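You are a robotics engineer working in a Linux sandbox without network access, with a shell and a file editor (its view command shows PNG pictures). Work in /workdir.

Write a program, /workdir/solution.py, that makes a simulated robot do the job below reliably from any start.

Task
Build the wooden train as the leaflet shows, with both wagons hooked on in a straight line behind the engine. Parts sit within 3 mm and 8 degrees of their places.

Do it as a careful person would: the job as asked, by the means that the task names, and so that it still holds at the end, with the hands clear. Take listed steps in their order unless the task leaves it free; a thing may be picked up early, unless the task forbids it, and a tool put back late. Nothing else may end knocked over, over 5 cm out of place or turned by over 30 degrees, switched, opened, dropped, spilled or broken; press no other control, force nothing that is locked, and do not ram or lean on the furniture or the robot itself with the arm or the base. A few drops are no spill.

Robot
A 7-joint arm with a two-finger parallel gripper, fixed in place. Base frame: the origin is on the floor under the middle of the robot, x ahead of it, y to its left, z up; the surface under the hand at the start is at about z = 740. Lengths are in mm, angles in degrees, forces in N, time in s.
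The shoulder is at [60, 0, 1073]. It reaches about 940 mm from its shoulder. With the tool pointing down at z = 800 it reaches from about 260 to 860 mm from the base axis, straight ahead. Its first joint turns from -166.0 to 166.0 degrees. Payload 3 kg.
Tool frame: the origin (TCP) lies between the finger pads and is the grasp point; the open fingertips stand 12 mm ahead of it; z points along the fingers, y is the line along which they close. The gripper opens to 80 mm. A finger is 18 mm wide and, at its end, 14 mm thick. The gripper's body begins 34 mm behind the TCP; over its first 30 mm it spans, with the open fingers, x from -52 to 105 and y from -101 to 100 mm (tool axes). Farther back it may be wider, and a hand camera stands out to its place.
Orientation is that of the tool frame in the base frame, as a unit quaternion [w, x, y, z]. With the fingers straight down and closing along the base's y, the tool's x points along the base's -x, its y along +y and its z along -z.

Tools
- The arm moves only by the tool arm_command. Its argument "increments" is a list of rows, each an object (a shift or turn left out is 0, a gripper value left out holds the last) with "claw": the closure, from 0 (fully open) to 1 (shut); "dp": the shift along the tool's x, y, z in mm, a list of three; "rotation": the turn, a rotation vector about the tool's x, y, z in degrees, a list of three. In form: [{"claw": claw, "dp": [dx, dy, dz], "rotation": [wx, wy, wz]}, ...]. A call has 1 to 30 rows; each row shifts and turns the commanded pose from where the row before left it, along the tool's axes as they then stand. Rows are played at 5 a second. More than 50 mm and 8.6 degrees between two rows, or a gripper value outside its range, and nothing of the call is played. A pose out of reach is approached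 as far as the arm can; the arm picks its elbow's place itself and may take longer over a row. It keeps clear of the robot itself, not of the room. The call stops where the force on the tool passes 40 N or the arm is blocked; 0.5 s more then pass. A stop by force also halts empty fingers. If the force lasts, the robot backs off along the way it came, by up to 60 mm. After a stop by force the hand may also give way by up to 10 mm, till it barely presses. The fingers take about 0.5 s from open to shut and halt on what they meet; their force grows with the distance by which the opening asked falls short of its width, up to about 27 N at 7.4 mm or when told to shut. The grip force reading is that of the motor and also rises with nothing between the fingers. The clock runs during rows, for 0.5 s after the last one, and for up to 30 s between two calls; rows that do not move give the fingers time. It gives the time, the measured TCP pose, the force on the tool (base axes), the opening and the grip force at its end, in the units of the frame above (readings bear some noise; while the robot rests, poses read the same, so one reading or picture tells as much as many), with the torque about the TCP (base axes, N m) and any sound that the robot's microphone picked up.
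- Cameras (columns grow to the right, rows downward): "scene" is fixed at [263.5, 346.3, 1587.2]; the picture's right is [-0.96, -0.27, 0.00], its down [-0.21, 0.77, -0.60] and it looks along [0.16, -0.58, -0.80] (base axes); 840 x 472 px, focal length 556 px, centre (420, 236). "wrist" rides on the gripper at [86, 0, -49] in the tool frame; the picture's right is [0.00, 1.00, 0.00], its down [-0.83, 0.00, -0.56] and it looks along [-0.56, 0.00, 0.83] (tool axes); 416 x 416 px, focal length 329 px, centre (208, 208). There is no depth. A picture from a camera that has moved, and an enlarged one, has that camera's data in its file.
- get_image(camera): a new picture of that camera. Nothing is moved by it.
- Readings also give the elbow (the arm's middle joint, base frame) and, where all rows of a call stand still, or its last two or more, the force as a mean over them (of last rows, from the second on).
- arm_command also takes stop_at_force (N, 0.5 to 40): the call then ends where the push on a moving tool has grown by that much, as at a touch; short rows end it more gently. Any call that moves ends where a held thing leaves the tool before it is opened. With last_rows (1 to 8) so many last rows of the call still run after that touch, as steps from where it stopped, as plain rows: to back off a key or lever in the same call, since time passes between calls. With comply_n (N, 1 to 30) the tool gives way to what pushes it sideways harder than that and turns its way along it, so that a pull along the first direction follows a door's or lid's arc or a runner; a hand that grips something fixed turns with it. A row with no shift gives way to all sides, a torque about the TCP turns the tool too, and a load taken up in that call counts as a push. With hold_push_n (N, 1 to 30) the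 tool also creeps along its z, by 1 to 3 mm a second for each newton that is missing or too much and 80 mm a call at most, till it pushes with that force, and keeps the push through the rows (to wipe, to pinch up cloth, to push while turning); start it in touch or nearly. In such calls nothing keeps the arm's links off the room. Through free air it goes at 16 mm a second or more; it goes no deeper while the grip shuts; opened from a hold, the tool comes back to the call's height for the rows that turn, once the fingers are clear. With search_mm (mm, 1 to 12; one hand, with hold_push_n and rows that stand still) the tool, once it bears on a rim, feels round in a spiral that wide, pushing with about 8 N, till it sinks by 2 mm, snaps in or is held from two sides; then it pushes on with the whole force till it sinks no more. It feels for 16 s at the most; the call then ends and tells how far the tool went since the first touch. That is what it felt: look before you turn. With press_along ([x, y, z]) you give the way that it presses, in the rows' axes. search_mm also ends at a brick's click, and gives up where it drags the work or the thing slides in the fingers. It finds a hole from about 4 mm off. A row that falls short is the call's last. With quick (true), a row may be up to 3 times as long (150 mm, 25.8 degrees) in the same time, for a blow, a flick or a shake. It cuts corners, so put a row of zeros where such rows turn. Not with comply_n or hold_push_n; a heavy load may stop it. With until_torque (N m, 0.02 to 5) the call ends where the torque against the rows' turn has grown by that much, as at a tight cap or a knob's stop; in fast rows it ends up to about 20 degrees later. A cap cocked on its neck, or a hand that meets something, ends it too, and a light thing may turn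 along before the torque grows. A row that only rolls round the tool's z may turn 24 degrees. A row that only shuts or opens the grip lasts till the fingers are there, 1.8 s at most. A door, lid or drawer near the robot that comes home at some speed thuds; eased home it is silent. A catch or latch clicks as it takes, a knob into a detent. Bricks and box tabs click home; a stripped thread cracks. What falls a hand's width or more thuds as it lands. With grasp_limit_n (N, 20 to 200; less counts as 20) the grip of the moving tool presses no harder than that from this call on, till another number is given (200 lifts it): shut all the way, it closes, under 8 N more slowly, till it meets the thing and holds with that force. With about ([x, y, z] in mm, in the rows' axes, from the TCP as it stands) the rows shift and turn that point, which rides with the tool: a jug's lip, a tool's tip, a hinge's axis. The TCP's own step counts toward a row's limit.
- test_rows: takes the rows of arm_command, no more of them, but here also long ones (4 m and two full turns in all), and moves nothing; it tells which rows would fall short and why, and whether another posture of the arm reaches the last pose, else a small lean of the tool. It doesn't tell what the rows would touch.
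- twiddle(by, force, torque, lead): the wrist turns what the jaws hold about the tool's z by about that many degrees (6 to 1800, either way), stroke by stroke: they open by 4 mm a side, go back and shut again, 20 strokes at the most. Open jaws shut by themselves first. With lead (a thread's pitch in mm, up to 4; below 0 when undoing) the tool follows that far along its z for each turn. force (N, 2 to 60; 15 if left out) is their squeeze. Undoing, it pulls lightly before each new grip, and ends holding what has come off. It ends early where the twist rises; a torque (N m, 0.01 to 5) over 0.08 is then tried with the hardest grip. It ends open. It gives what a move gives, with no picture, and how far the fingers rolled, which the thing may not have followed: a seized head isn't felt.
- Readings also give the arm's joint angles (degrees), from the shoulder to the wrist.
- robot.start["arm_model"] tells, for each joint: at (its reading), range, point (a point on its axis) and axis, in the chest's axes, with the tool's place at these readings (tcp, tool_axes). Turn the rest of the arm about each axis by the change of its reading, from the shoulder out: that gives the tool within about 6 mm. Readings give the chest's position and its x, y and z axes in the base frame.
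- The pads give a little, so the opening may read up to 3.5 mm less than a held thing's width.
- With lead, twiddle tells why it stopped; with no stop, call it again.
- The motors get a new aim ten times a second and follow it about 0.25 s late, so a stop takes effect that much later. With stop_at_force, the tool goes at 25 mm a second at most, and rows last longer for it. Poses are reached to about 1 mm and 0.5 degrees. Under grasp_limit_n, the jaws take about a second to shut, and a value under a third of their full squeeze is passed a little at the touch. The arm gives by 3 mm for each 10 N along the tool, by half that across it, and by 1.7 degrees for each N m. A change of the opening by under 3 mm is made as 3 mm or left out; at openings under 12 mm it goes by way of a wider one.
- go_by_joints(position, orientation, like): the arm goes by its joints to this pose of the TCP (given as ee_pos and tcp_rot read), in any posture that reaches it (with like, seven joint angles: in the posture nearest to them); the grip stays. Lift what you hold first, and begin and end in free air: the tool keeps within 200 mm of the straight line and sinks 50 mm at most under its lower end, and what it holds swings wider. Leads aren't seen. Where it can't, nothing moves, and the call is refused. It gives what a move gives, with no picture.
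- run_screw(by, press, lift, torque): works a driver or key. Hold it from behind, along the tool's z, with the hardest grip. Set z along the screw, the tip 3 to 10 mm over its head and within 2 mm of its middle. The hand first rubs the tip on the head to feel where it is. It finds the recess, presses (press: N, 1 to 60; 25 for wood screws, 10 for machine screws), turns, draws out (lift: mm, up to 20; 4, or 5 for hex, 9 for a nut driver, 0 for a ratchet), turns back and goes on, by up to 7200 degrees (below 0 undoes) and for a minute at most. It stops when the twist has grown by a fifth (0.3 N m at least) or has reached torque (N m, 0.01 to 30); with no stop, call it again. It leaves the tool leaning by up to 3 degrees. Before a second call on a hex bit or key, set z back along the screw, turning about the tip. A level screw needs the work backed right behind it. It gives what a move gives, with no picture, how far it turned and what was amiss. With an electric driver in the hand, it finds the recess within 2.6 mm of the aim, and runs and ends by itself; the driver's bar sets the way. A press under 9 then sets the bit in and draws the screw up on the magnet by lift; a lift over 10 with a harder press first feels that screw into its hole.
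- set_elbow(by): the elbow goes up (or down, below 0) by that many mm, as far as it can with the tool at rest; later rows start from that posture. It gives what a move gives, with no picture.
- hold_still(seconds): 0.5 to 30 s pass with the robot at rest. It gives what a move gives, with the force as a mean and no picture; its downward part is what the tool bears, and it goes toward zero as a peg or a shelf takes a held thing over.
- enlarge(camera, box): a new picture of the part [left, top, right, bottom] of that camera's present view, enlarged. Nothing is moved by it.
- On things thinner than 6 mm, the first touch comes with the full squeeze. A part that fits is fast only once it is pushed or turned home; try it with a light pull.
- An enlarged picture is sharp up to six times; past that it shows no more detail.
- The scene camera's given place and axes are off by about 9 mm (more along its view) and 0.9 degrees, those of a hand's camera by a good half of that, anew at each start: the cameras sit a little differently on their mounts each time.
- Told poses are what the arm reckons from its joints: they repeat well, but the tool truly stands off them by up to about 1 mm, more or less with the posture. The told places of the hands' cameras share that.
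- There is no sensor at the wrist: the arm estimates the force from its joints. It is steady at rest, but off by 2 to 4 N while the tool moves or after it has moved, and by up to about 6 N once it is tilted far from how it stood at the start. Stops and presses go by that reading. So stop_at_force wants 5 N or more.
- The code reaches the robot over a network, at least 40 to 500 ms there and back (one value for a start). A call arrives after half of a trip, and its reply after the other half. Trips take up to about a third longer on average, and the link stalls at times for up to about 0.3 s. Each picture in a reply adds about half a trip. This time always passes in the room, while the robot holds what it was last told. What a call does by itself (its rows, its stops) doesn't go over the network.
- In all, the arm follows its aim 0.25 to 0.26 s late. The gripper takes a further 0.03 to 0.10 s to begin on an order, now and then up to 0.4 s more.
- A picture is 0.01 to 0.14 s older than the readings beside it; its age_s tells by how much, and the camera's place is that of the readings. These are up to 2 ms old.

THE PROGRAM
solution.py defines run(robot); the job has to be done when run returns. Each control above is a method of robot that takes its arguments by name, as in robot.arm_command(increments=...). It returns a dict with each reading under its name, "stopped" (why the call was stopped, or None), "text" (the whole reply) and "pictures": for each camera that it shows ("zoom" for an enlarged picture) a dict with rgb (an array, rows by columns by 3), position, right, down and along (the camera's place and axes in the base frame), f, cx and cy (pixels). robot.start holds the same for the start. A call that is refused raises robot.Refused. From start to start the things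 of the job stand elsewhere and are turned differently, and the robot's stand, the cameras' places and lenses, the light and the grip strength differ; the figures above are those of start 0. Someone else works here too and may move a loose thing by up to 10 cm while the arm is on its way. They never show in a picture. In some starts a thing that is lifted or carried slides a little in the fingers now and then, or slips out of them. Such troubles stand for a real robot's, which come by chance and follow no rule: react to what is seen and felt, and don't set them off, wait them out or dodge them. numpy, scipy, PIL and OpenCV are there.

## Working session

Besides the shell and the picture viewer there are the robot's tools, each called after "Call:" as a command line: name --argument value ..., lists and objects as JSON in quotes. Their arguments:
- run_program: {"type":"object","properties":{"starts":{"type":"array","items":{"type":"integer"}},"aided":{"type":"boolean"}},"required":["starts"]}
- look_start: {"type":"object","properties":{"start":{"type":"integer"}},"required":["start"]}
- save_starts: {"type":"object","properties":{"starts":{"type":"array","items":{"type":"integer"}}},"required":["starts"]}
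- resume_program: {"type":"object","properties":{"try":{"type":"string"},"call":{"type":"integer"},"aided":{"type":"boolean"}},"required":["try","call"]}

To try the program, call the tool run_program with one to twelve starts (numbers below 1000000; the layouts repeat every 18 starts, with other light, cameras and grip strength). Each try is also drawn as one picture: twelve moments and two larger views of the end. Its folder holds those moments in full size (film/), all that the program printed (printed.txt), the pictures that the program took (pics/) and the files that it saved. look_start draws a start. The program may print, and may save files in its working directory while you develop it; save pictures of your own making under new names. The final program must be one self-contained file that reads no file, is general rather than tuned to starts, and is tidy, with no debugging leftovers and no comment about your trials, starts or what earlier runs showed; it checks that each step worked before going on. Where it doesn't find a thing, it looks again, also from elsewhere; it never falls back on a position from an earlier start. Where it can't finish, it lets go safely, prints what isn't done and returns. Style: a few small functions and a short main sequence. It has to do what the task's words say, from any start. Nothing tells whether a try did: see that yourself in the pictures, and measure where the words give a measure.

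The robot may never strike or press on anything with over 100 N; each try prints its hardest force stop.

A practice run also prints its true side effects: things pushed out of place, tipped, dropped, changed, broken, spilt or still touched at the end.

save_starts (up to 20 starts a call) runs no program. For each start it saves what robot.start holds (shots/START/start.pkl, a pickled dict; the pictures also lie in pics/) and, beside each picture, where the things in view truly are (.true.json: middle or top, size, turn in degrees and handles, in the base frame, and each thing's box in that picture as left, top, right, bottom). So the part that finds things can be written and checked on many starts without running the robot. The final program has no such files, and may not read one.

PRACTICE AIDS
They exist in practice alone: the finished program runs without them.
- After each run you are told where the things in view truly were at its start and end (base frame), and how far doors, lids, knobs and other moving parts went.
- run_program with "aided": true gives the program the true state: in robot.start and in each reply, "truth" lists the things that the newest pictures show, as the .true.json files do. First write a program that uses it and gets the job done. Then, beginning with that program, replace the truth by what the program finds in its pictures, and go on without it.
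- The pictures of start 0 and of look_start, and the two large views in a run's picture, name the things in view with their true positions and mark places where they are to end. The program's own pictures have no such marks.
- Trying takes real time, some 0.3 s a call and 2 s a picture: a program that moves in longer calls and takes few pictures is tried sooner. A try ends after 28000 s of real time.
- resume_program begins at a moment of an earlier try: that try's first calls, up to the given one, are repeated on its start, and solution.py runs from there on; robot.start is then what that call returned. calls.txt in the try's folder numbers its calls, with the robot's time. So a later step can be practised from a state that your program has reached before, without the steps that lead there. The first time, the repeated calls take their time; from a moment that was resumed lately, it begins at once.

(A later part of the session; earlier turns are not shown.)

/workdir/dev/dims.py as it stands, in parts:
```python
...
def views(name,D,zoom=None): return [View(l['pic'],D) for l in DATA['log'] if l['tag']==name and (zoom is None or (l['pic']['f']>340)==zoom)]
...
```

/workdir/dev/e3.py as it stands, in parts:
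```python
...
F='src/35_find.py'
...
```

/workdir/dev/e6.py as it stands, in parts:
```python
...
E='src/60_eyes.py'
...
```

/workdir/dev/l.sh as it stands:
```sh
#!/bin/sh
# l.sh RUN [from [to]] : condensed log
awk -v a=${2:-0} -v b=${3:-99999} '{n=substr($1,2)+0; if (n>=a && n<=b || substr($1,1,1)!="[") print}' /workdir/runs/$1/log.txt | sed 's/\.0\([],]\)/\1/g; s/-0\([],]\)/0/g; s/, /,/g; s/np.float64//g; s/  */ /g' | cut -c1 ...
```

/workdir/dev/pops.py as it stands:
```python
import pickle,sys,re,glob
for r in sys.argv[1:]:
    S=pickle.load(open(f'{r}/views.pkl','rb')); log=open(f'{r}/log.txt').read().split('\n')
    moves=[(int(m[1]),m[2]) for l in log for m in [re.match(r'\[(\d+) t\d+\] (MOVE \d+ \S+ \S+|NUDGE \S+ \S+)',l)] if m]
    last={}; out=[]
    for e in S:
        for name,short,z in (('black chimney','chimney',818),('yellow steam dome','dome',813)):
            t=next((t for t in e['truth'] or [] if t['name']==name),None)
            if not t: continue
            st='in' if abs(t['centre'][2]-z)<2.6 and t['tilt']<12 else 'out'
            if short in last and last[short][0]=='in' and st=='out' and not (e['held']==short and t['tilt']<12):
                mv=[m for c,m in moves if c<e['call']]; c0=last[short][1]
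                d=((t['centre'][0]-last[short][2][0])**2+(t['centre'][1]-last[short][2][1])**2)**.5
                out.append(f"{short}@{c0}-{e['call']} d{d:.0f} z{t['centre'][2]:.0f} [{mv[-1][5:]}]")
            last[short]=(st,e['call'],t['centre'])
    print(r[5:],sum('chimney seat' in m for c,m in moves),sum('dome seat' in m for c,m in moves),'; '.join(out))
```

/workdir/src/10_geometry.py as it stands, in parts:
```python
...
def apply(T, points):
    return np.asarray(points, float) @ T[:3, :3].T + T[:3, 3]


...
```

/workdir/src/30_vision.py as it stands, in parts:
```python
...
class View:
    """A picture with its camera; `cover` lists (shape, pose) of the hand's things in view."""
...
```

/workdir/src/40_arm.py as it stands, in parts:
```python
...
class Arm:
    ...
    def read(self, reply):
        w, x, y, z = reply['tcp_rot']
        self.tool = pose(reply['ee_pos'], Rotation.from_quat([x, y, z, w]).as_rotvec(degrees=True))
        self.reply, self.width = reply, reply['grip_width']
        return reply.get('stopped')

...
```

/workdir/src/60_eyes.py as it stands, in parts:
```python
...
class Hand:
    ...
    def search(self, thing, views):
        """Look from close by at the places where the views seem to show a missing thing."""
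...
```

```bash
cd /workdir; python3 dev/pops.py runs/072*; for r in 072_start78 072_start79 072_start88; do echo == $r; W=170 dev/l.sh $r | grep -E 'MOVE [345]|TROUBLE|LOST|ASTRAY|SLID|lowered .* (chim|dome|goods)|hooked|inspected|STOPPED|SOUND' | head -32; done
```

```text
072_start75 1 1 
072_start77 1 1 
072_start78 2 1 chimney@104-108 d243 z750 [3 chimney seat]; chimney@254-256 d10 z824 [4 dome seat]
072_start79 1 1 chimney@192-196 d929 z10 [4 dome seat]; dome@192-196 d141 z751 [4 dome seat]
072_start88 3 1 chimney@108-112 d30 z750 [3 chimney seat]; chimney@292-294 d8 z824 [4 dome seat]; dome@294-298 d4 z819 [4 dome seat]
== 072_start78
[68 t117] hold v30 [0 0,0 0,0,0] SLID [1.5,-0.3,0.1,0,-0.9,-0.2] sup 0.93/0.70 n 28 sh 0.48 w 50.1
[89 t148] MOVE 3 chimney seat cost 2 grip [0,0,37] 24 p13 a0 from [55,564,777,-10,0,0 to [75,641,832,-9,0 0
[104 t172] lowered True chimney [0.1,0.4,-0.5,-0.1,0.1,-0.1]
[116 t194] ASTRAY chimney False
[116 t194] inspected 48 boiler 0.90,cab 0.80,roof 0.82,chimne 0.09
[155 t262] MOVE 3 chimney PARK cost 699 grip [-7,2,27] 36 p13 a0 from [83,860,757,169,41,-8] to [89,621,757,-77,-10,41]
[172 t305] lowered True chimney [0.7,0,-1,0.1,0,0.1]
[176 t311] LOST chimney
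[176 t311] TROUBLE the chimney is not where it was v73 [0.09] [0.44]
[191 t345] MOVE 3 chimney PARK cost 54 grip [-5,0,42] 24 p13 a0 from [91,616,757,102,10,-46] to [87,642,782,120,-18,31]
[208 t374] lowered True chimney [-0.8,-0.7,-0.2,0.1,0.1,0.1]
[212 t379] MOVE 3 chimney seat cost 2 grip [0,0,37] 24 p13 a0 from [87,641,777,-14,0,0 to [75,640,833,-9,0 0
[228 t404] lowered True chimney [0,0.4,-0.2,0,0.3,-0.1]
[241 t431] inspected 96 boiler 0.88,cab 0.80,roof 0.84,chimne 0.63
[241 t431] MOVE 4 dome seat cost 36 grip [0,0,26] 22 p13 a0 from [57,760,766,-12,0,0 to [72,635,821,84,0,0
[252 t455] hold v100 [0 0 0 0,0 0] SLID [1.8,0.4,-1.9,0.3,0.3,0.2] sup 0.97/0.51 n 28 sh 0.69 w 20.7
[256 t461] lowered True dome [0.4,-0.7,-0.3,0.2,0.1,0.1]
[268 t484] ASTRAY chimney False
[268 t484] inspected 106 boiler 0.82,cab 0.80,roof 0.83,chimne 0.25,dome 0.64
[353 t625] TROUBLE cannot find: chimney v145 [0,0] [0,0]
[447 t772] TROUBLE cannot find: chimney v187 [0,0] [0,0]
[533 t901] TROUBLE cannot find: chimney v226 [0,0] [0,0]
[620 t1035] TROUBLE cannot find: chimney v265 [0,0] [0,0]
[728 t1220] TROUBLE cannot find: chimney v313 [0,0] [0.7,0.49]
[824 t1378] TROUBLE cannot find: chimney v355 [0,0] [0.66,0.66]
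== 072_start79
[126 t217] lowered True chimney [-0.4,0.1,-0.7,-0.3,0 0.1]
[149 t251] MOVE 3 chimney seat cost 2 grip [0,0,37] 24 p13 a0 from [53,479,777,0 0,0 to [48,606,832,-4,0 0]
[165 t277] lowered True chimney [-0.5,-0.4,-0.4,-0.1,0.1,-0.3]
[177 t301] inspected 70 boiler 0.90,cab 0.80,roof 0.80,chimne 0.60
[177 t301] MOVE 4 dome seat cost 41 grip [0,0,26] 22 p13 a0 from [62,773,766,88,0,0] to [45,605,822,90,0 0
[192 t330] lowered True dome [-1,-0.2,1,0.1,0.1,0.3]
[193 t330] SOUND heard: thud,thud,thud,thud
[204 t354] ASTRAY chimney False
[204 t354] ASTRAY dome False
[204 t354] inspected 80 boiler 0.92,cab 0.78,roof 0.81,chimne 0.07,dome 0.05
[323 t614] TROUBLE cannot find: chimney v134 [0.28,0.11] [0.77,0.77]
[433 t838] TROUBLE cannot find: chimney v185 [0.28,0.13] [0.01,0.82]
[546 t1083] TROUBLE cannot find: chimney v236 [0.34,0.12] [0.45,0.22]
[657 t1325] TROUBLE cannot find: chimney v287 [0.27,0.15] [0.73,0]
[762 t1543] TROUBLE cannot find: chimney v335 [0.26,0.13] [0,0.74]
[866 t1752] TROUBLE cannot find: chimney v383 [0.23,0.14] [0.8,0.79]
== 072_start88
[90 t172] MOVE 3 chimney seat cost 8 grip [0,0,37] 24 p13 a0 from [43,343,777,-12,0,0 to [48,556,833,-9,0,0
[108 t203] lowered True chimney [0.3,-1,-0.3,0.1,-0.1,-0.2]
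[119 t224] ASTRAY chimney False
[119 t224] inspected 49 boiler 0.82,cab 0.78,roof 0.77,chimne 0.07
[132 t267] MOVE 3 chimney DRAG cost 61 grip [-21,8,40] 0 p13 a0 from [51,581,773,60,-12,-21] to [52,671,773,60,-12,-21]
[138 t285] TROUBLE the fingers met something on their way down to the chimney v57 [0.74,0] [0.92]
[147 t305] MOVE 3 chimney DRAG cost 71 grip [-22,9,35] 0 p13 a0 from [52,576,773,92,1,-24] to [52,666,773,92,1,-24]
[154 t323] LOST chimney
[170 t369] MOVE 3 chimney PARK cost 644 grip [-6,2,27] 36 p13 a0 from [53,577,756,98,3,-20] to [24,365,756,64,-9,-18]
[186 t421] lowered True chimney [0.2,-0.9,-0.2,-0.1,-0.1,-0.1]
[190 t427] LOST chimney
[190 t427] TROUBLE the chimney is not where it was v75 [0.15] [0.52]
[205 t466] MOVE 3 chimney PARK cost 547 grip [-4,0,39] 24 p13 a0 from [23,362,756,60,0 -1] to [24,390,756,139,0,0
[220 t502] lowered True chimney [0.2,-0.5,0.3,0,0.1,-0.3]
[224 t508] MOVE 3 chimney PARK cost 49 grip [-4,0,41] 24 p13 a0 from [24,392,756,139,-16,13] to [28,366,781,-15,-61,16]
[240 t536] lowered True chimney [-0.4,0.1,0.7,-0.2,-0.2,0.2]
[244 t542] MOVE 3 chimney seat cost 5 grip [0,0,37] 24 p13 a0 from [28,362,777,-15,0,0 to [48,554,832,-8,0,0
[260 t569] lowered True chimney [0.2,-0.8,0.4,-0.2,-0.1,0.1]
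[271 t593] inspected 105 boiler 0.85,cab 0.75,roof 0.78,chimne 0.59
[271 t593] MOVE 4 dome seat cost 36 grip [0,0,26] 22 p13 a0 from [24,555,766,80,0,0] to [44,550,821,86,0,0]
[286 t623] lowered False dome [-0.1,-0.2,15.2,-0.2,0.2,0.2]
[294 t636] lowered True dome [-0.9,-0.5,1.4,-0.1,0.1,0.1]
[295 t636] SOUND heard: thud
[305 t662] ASTRAY chimney False
[305 t662] inspected 118 boiler 0.78,cab 0.77,roof 0.79,chimne 0.10,dome 0.63
[319 t712] MOVE 3 chimney PARK cost 1313 grip [0 -2,20] 24 p13 a0 from [51,605,765,56,-15,-22] to [28,364,765,15,-26,-7]
[334 t768] lowered True chimney [0 0.2,0.9,0 -0.2,0.2]
[338 t776] MOVE 3 chimney PARK cost 668 grip [-3,0,19] 24 p13 a0 from [28,362,766,89,-1,-60] to [14,404,758,87,1,23]
[354 t814] lowered True chimney [2.3,1.2,-0.2,0.9,0.1,0.5]
[358 t821] MOVE 3 chimney PARK cost 77 grip [-5,0,42] 24 p13 a0 from [17,405,757,84,-5,-47] to [11,405,782,121,-18,31]
[374 t848] lowered True chimney [-1,-0.2,-0.7,-0.3,0.1,-0.1]
[378 t855] MOVE 3 chimney seat cost 21 grip [0,0,50] 24 p13 a0 from [11,404,790,-15,0,0 to [48,554,845,-8,0 0
```

```bash
cd /workdir; cat > dev/tab.py <<'E'
import pickle,sys,re,os,numpy as np
exec(open('/workdir/dev/load.py').read())
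for r in sys.argv[1:]:
    if not os.path.exists(f'{r}/views.pkl'): continue
    S=pickle.load(open(f'{r}/views.pkl','rb')); log=open(f'{r}/log.txt').read().split('\n'); mv=None
    for i,l in enumerate(log):
        if 'MOVE' in l: mv=l
        m=re.match(r'\[(\d+) t\d+\]\s+lowered True (chimney|dome)',l)
        if m and ' seat ' in mv:
            c=int(m[1]); k=next(j for j,e in enumerate(S) if e['call']==c); e,n=S[k],S[min(k+1,len(S)-1)]
            tr=lambda e,nm:next((t for t in e['truth'] if t['name']==nm),None)
            cam=View(dict(e['cam'],rgb=np.zeros((8,8,3)))).told@inv(e['mount']); E=next(T for a,T,_ in e['things'] if a=='engine')
            P=inv(E)@cam@e['hold']; off=P[:3,3]-((-36.5,0,56) if m[2]=='chimney' else (-2.5,0,56))
            d=next(x for x in log[i::-1] if 'descend' in x); F=np.array(eval(d.split(' F ')[1]))@E[:3,:3]
            er=np.array(eval(re.search(r'err (\[.*?\])',d)[1]))[:3]@(inv(E)@cam)[:3,:3].T
            out=[]
            for nm,z in (('black chimney',818),('yellow steam dome',813))[:1+(m[2]=='dome')]:
                t=tr(n,nm) or next((tr(x,nm) for x in S[k+1:] if tr(x,nm)),None)
                if t and abs(t['centre'][2]-z)<2.6: out.append(f"t{t['tilt']}")
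                else: out.append('POP'+(str((apply(inv(E),t['centre'])[:2]-P[:2,3]).round().astype(int).tolist()) if t else ''))
            print(r[5:],c,m[2][0],re.search(r'grip \[.*?(\d+)\.0\]',mv)[1],'off',off.round(1).tolist(),'tilt',np.degrees(P[:2,2]).round(1).tolist(),'err',er.round(1).tolist(),'F',F.round().astype(int).tolist(),'T' if 'TOUCH' in d else '',*out)
E
python3 dev/tab.py runs/06[78]_* runs/07[12]_* | sed 's/, /,/g; s/_start/s/'
```

```text
067s72 147 c 37 off [-0.0,1.0,-1.4] tilt [-0.3,-0.3] err [-0.4,0.6,2.8] F [-1,-2,1] T t8
067s72 240 d 26 off [0.2,-0.1,-0.0] tilt [-0.4,-0.1] err [0.7,0.1,4.0] F [1,-1,1] T POP[-88,83] POP[-267,115]
067s72 333 c 37 off [-0.3,-1.4,-2.3] tilt [-0.2,0.0] err [-0.4,0.1,1.6] F [0,-2,5]  t8
067s72 380 d 26 off [-0.8,-0.5,0.4] tilt [-0.5,-0.2] err [-0.3,-0.0,4.6] F [0,-1,2] T t8 t4
067s73 108 c 37 off [1.2,-0.1,-0.6] tilt [-0.3,0.1] err [0.9,-0.1,3.1] F [-1,0,1] T t8
067s73 134 d 26 off [1.5,-0.4,0.7] tilt [-0.5,-0.0] err [1.6,-0.1,4.4] F [-1,1,0] T t8 t8
067s73 305 c 37 off [0.6,-0.1,0.8] tilt [-0.0,-0.4] err [0.5,-0.0,4.6] F [0,0,0] T t8
067s73 351 d 26 off [1.1,-0.2,-0.4] tilt [0.1,-0.1] err [0.8,0.3,3.3] F [0,0,0] T t8 t5
067s73 652 c 37 off [0.3,-0.1,-1.0] tilt [0.1,-0.1] err [0.4,0.0,2.8] F [-2,0,2] T t8
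067s73 719 d 26 off [0.3,-0.4,0.1] tilt [0.1,0.4] err [0.6,0.0,3.6] F [0,-1,3] T t8 t7
067s74 128 c 50 off [-0.0,0.6,-0.5] tilt [-0.3,0.4] err [0.2,0.5,3.6] F [2,0,1] T t8
067s74 154 d 26 off [0.2,0.1,-0.4] tilt [-0.5,-0.1] err [0.5,-0.0,3.6] F [2,1,1] T t8 t7
067s75 148 c 50 off [1.1,0.7,-1.1] tilt [-0.4,0.0] err [0.5,0.3,3.0] F [1,-1,7]  t8
067s75 173 d 26 off [0.4,0.1,-0.9] tilt [0.2,-0.0] err [0.6,0.1,2.8] F [1,-1,2] T t8 t8
067s76 113 c 37 off [0.2,0.5,-0.8] tilt [-0.4,-0.2] err [0.1,0.3,3.3] F [-1,-2,1] T t8
067s76 139 d 26 off [-0.8,0.7,-1.1] tilt [0.2,-0.0] err [0.1,0.4,3.1] F [1,-1,1] T t8 t8
067s80 508 c 37 off [-0.9,-0.1,-0.1] tilt [0.2,0.1] err [-0.2,-0.1,3.7] F [-2,-1,-1] T t8
067s80 534 d 26 off [-0.3,-0.7,0.2] tilt [0.1,0.1] err [-0.4,-0.2,4.4] F [-1,-3,1] T t8 t8
067s80 970 d 26 off [0.1,0.5,1.4] tilt [-0.1,0.0] err [-0.5,-0.1,5.7] F [0,-3,0] T POP[-157,-68] POP[723,-1179]
067s81 151 c 37 off [-0.2,-0.1,-1.7] tilt [-0.2,-0.1] err [-0.4,-0.3,2.5] F [1,-3,9]  t8
067s81 207 d 26 off [-24.4,-113.8,-55.2] tilt [0.0,0.0] err [-0.8,-0.2,2.8] F [0,-2,7]  t8 POP[0,0]
067s81 226 d 26 off [0.5,0.9,1.1] tilt [-0.5,0.5] err [0.4,1.2,5.5] F [0,-1,2] T t8 t8
067s82 133 c 37 off [0.2,0.2,-0.4] tilt [0.2,-0.1] err [0.2,0.2,3.3] F [-3,-1,1] T t8
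067s82 159 d 26 off [-0.8,-0.4,-0.2] tilt [-0.2,0.2] err [-0.8,0.2,3.5] F [-2,-2,2] T t8 t8
068s76 112 c 37 off [0.5,0.4,-0.8] tilt [-0.4,0.0] err [0.2,0.7,3.2] F [-1,0,0] T t8
068s76 148 d 26 off [0.5,0.2,1.4] tilt [-0.1,0.2] err [0.1,-0.0,5.4] F [0,-1,0] T t8 t8Traceback (most recent call last):
  File "/workdir/dev/tab.py", line 10, in <module>
    c=int(m[1]); k=next(j for j,e in enumerate(S) if e['call']==c); e,n=S[k],S[min(k+1,len(S)-1)]
                   ~~~~^^^^^^^^^^^^^^^^^^^^^^^^^^^^^^^^^^^^^^^^^^^
StopIteration
```

```bash
cd /workdir; wc -l src/*.py
```

```text
    33 src/00_head.py
   151 src/10_geometry.py
   194 src/20_parts.py
    25 src/25_steps.py
   227 src/30_vision.py
   350 src/35_find.py
   157 src/40_arm.py
   459 src/50_plan.py
   337 src/60_eyes.py
   242 src/70_job.py
  2175 total
```

```bash
cd /workdir; cat src/70_job.py
```

```text
# ---------------------------------------------------------------- the job

def approach(hand, mark, place, wary):
    """Bring the tool to place(), which follows the mark as it is measured in each new picture."""
    views = []
    for _ in range(4):
        views.append(hand.look())
        if mark and hand.sight(mark, hand.arm.tool) > 0.25:
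            before = mark.pose
            hand.locate(mark, views[:1] + views[1:][-1:])
            if max(differ(before, mark.pose)) > 8:
                raise Trouble(f'the {mark.name} has moved')
        elif mark:
            hand.glimpse(mark, views[-1])
        if wary and len(views) == 1:
            hand.watch(views[0])
        hand.arm.catch_up(views[-1].tool)
        distance, angle = differ(hand.arm.aim, place())
        if distance < 2 and angle < 1.5:
            break
        hand.close_in(place())
    return place()


def descend(arm, above, depth):
    """Go straight down from a pose close by, till a touch; returns the way that was left."""
    arm.follow([above] + line(above, raised(above, -depth), 4), stop_at_force=7)
    return arm.aim[2, 3] - above[2, 3] + depth


def reach(hand, move, wary, beyond=0):
    """Bring the fingers down to a thing, and on by `beyond` or till they touch it."""
    thing, grasp = move.thing, move.grasp
    thing.pose = move.start
    over = bounds(*thing.body)[0, 1, 2] - (thing.pose @ grasp.tool)[2, 3] + 24

    def place():
        return raised(thing.pose @ grasp.tool, over)

    grasp.cost += 10
    hand.arm.jaws(grasp.opening)
    hand.travel(raised(place(), 55))
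    if descend(hand.arm, approach(hand, thing, place, wary), over + beyond) > beyond + 2.5:
        raise Trouble(f'the fingers met something on their way down to the {thing.name}')


def pick(hand, move, wary):
    thing = move.thing
    reach(hand, move, wary)
    out = unit(UP + (thing.kind.rest(thing.pose) == 0) * thing.pose[:3, 2])
    hand.take(thing, move.grasp)
    hand.check(hand.arm.move(shift(*45 * out) @ hand.arm.aim, 20, rest=1))
    hand.look()
    move.grasp.cost -= 10 * (not hand.unsure)


def drag(hand, move, wary):
    """Press lightly on a thing, and slide it to where the fingers get round it."""
    reach(hand, move, wary, 5)
    hand.layout.lose(move.thing)
    hand.check(hand.arm.rub(move.goal[:3, 3] - move.start[:3, 3], 5))


def lower(hand, mark, goal, entry, press, wary):
    """Put the held thing down at goal(), from `entry` above it; True if it got there."""
    above = approach(hand, mark, lambda: raised(goal(), entry + 6) @ inv(hand.hold), wary)
    points = cloud(hand.layout.bodies())
    if mark and (hand.unsure or np.isinf(hand.held.grasp.bother(goal(), points, LEEWAY))):
        raise Trouble(f'the {hand.held.name} has slid too far in the fingers')
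    descend(hand.arm, above, entry + 6 + press)
    hand.look()
    foot = EYE if hand.held.kind.turn == 360 else (0, 0, 0)
    return apply(hand.held.pose, foot)[2] - apply(goal(), foot)[2] < 2.5


def release(hand, rise):
    hand.let_go()
    hand.check(hand.arm.move(raised(hand.arm.aim, rise), 25, rest=1))


def park(hand, goal, wary):
    thing = hand.held
    hand.travel(raised(goal, 60) @ inv(hand.hold))
    if not (lower(hand, None, lambda: goal, 14, 3, wary) or hand.unsure):
        raise Trouble(f'the {thing.name} met something on its way down to the table')
    release(hand, 80)
    hand.locate(thing, [hand.look()])


def insert(hand, carrier, goal, wary):
    """Bring the held thing into its seat on a vehicle, and let go."""
    thing, (_, _, place, entry) = hand.held, STEPS[hand.layout.todo[0]]
    seat = inv(carrier.pose) @ goal
    press = 0.5 if thing.kind.turn < 360 and abs(place[0]) > 50 else 4
    for attempt in range(3):
        hand.travel(hand.vantage(carrier, raised(carrier.pose @ seat, entry + 6) @ inv(hand.hold)))
        hand.layout.doubt(carrier)
        if lower(hand, carrier, lambda: carrier.pose @ seat, entry, press, wary and not attempt):
            return release(hand, entry + 55)
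        gap = thing.pose[2, 3] - goal[2, 3]
        hand.check(hand.arm.move(raised(hand.arm.aim, entry + 25 - gap), 3, rest=1))
    raise Trouble(f'the {thing.name} does not go into its seat')


def mount(hand, goal, wary):
    layout, thing, step = hand.layout, hand.held, hand.layout.todo[0]
    carrier, = layout.named(STEPS[step][1])
    insert(hand, carrier, goal, wary)
    view = hand.look()
    if thing.kind.turn == 360:
        hand.locate(thing, [view])
        if not hooked(thing, layout.seat(step), [view], layout.bodies(thing)):
            raise Trouble(f'the {thing.name} is not hooked on')
        return layout.attach(step, thing, carrier)
    layout.attach(step, thing, carrier)
    hand.locate(carrier, [view])
    if not any(thing.kind.rocks) and hand.in_order(carrier, view):
        layout.unchecked.remove(carrier)


def advance(hand, wary):
    """Put the next part on the train, or move one that is in the way."""
    layout = hand.layout
    if hand.held:
        move, final = layout.parking(hand.held), False
        if not move.thing:
            raise Trouble(f'no place to put the {hand.held.name} down')
    else:
        move, final = layout.next_move()
        if not move.grasp:
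            hand.locate(move.thing, hand.close_up(move.thing, move.thing.pose[:3, 3]))
            raise Trouble(f'no way to move the {move.thing.name}')
        if not move.grasp.width:
            return drag(hand, move, wary)
        pick(hand, move, wary)
    (mount if final else park)(hand, move.goal, wary)
    if not layout.todo:
        layout.doubt(*[thing for thing in layout.things if thing.load])


def straddle(hand, part, seat):
    """Bring the open fingers to both sides of a seated part's top, with the camera on it."""
    hand.arm.jaws(50)
    poses = [seat @ pose((0, 0, ROCKERS[part.name][0]), (0, 0, azimuth)) @ spin(y=180 + tilt)
             for azimuth, tilt in ((180, 12), (180, 24), (0, 24), (180, 0), (0, 12), (0, 0))]
    T = next((T for T in poses if hand.fits(T, 4) and hand.fits(raised(T, 45), 4)), None)
    if T is None:
        raise NoWay(f'no way to the {part.name}')
    hand.travel(raised(T, 45))
    hand.check(hand.arm.move(T, 10, rest=1))


def nudge(hand, part, seat, blockers):
    """If a part leans too far, push it upright a hair at a time. True if it was touched."""
    arm, start = hand.arm, hand.arm.aim
    lean, T = hand.lean(part, seat, blockers)
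    print(f'The {part.name} leans by {abs(lean):.1f} degrees.')
    if abs(lean) < 6.5:
        return False
    side = np.sign(lean) * seat[:3, 1]
    leaning, upright = (arm.width / 2 - ((apply(P, part.shape.skin) - start[:3, 3]) @ side).max()
                        for P in (T, seat))
    for way in np.arange(leaning - 1.5, upright + 2, 0.3):
        hand.check(arm.move(shift(*-way * side) @ start, 3, rest=1))
        if np.sign(lean) * hand.lean(part, seat, blockers)[0] < ROCKERS[part.name][1]:
            break
    hand.check(arm.move(start, 2, rest=8))
    return True


def straighten(hand):
    """Right the first of the dome and the chimney that leans too far; False if neither does."""
    engine, = hand.layout.named('engine')
    seats = {part.name: (part, seat, others) for part, seat, others in hand.seats(engine)}
    for part, seat, others in map(seats.get, ROCKERS):
        straddle(hand, part, seat)
        touched = nudge(hand, part, seat, others)
        hand.check(hand.arm.move(raised(hand.arm.aim, 45), 10, rest=1))
        if touched:
            hand.layout.doubt(engine)
            return True
    return False


def recover(hand):
    """Get clear after a trouble, and see where things are now."""
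    tool, held = hand.arm.tool, hand.held
    hand.rise(110)
    if hand.dropped:
        held.pose, held.perched = tool @ hand.hold, True
        hand.let_go()
        hand.layout.lose(held)
    if not hand.held:
        hand.arm.jaws(80)
    hand.review(np.r_[tool[:2, 3], TABLE])


def finish(hand):
    """Raise the hand from the finished train, and say how that stands."""
    hand.rise(150)
    kinks = ', '.join(STEPS[step][0] for step in hand.layout.kinks())
    print(f'Not done: not in line: {kinks}.' if kinks else 'The train is built.')


def give_up(hand):
    """Put down what is held, and say what is not done."""
    for _ in range(3):
        with suppress(Trouble):
            hand.rise(110)
            if hand.held:
                recover(hand) if hand.dropped else advance(hand, False)
    left = ', '.join(STEPS[step][0] for step in hand.layout.todo)
    print(f'Not done: {left or "the last check"}.')


def run(robot):
    hand, troubles, troubled, wary = Hand(robot), [], False, True
    for _ in range(150):
        layout = hand.layout
        try:
            if layout.area is None:
                hand.survey(45 + 15 * min(len(troubles), 2))
            elif troubled or any(thing.kind.grips for thing in layout.missing):
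                recover(hand)
            elif layout.unchecked and not hand.held:
                hand.inspect(layout.unchecked[0])
            elif layout.todo:
                step = layout.todo[0]
                advance(hand, wary)
                wary = wary or step in layout.placed
            elif not straighten(hand):
                return finish(hand)
            troubled = False
        except Trouble as trouble:
            print(f'Trouble: {trouble}.')
            troubles.append((str(trouble), len(layout.placed)))
            troubled, wary = True, False
            if len(troubles) > 30 or troubles.count(troubles[-1]) > 5:
                break
    give_up(hand)
```

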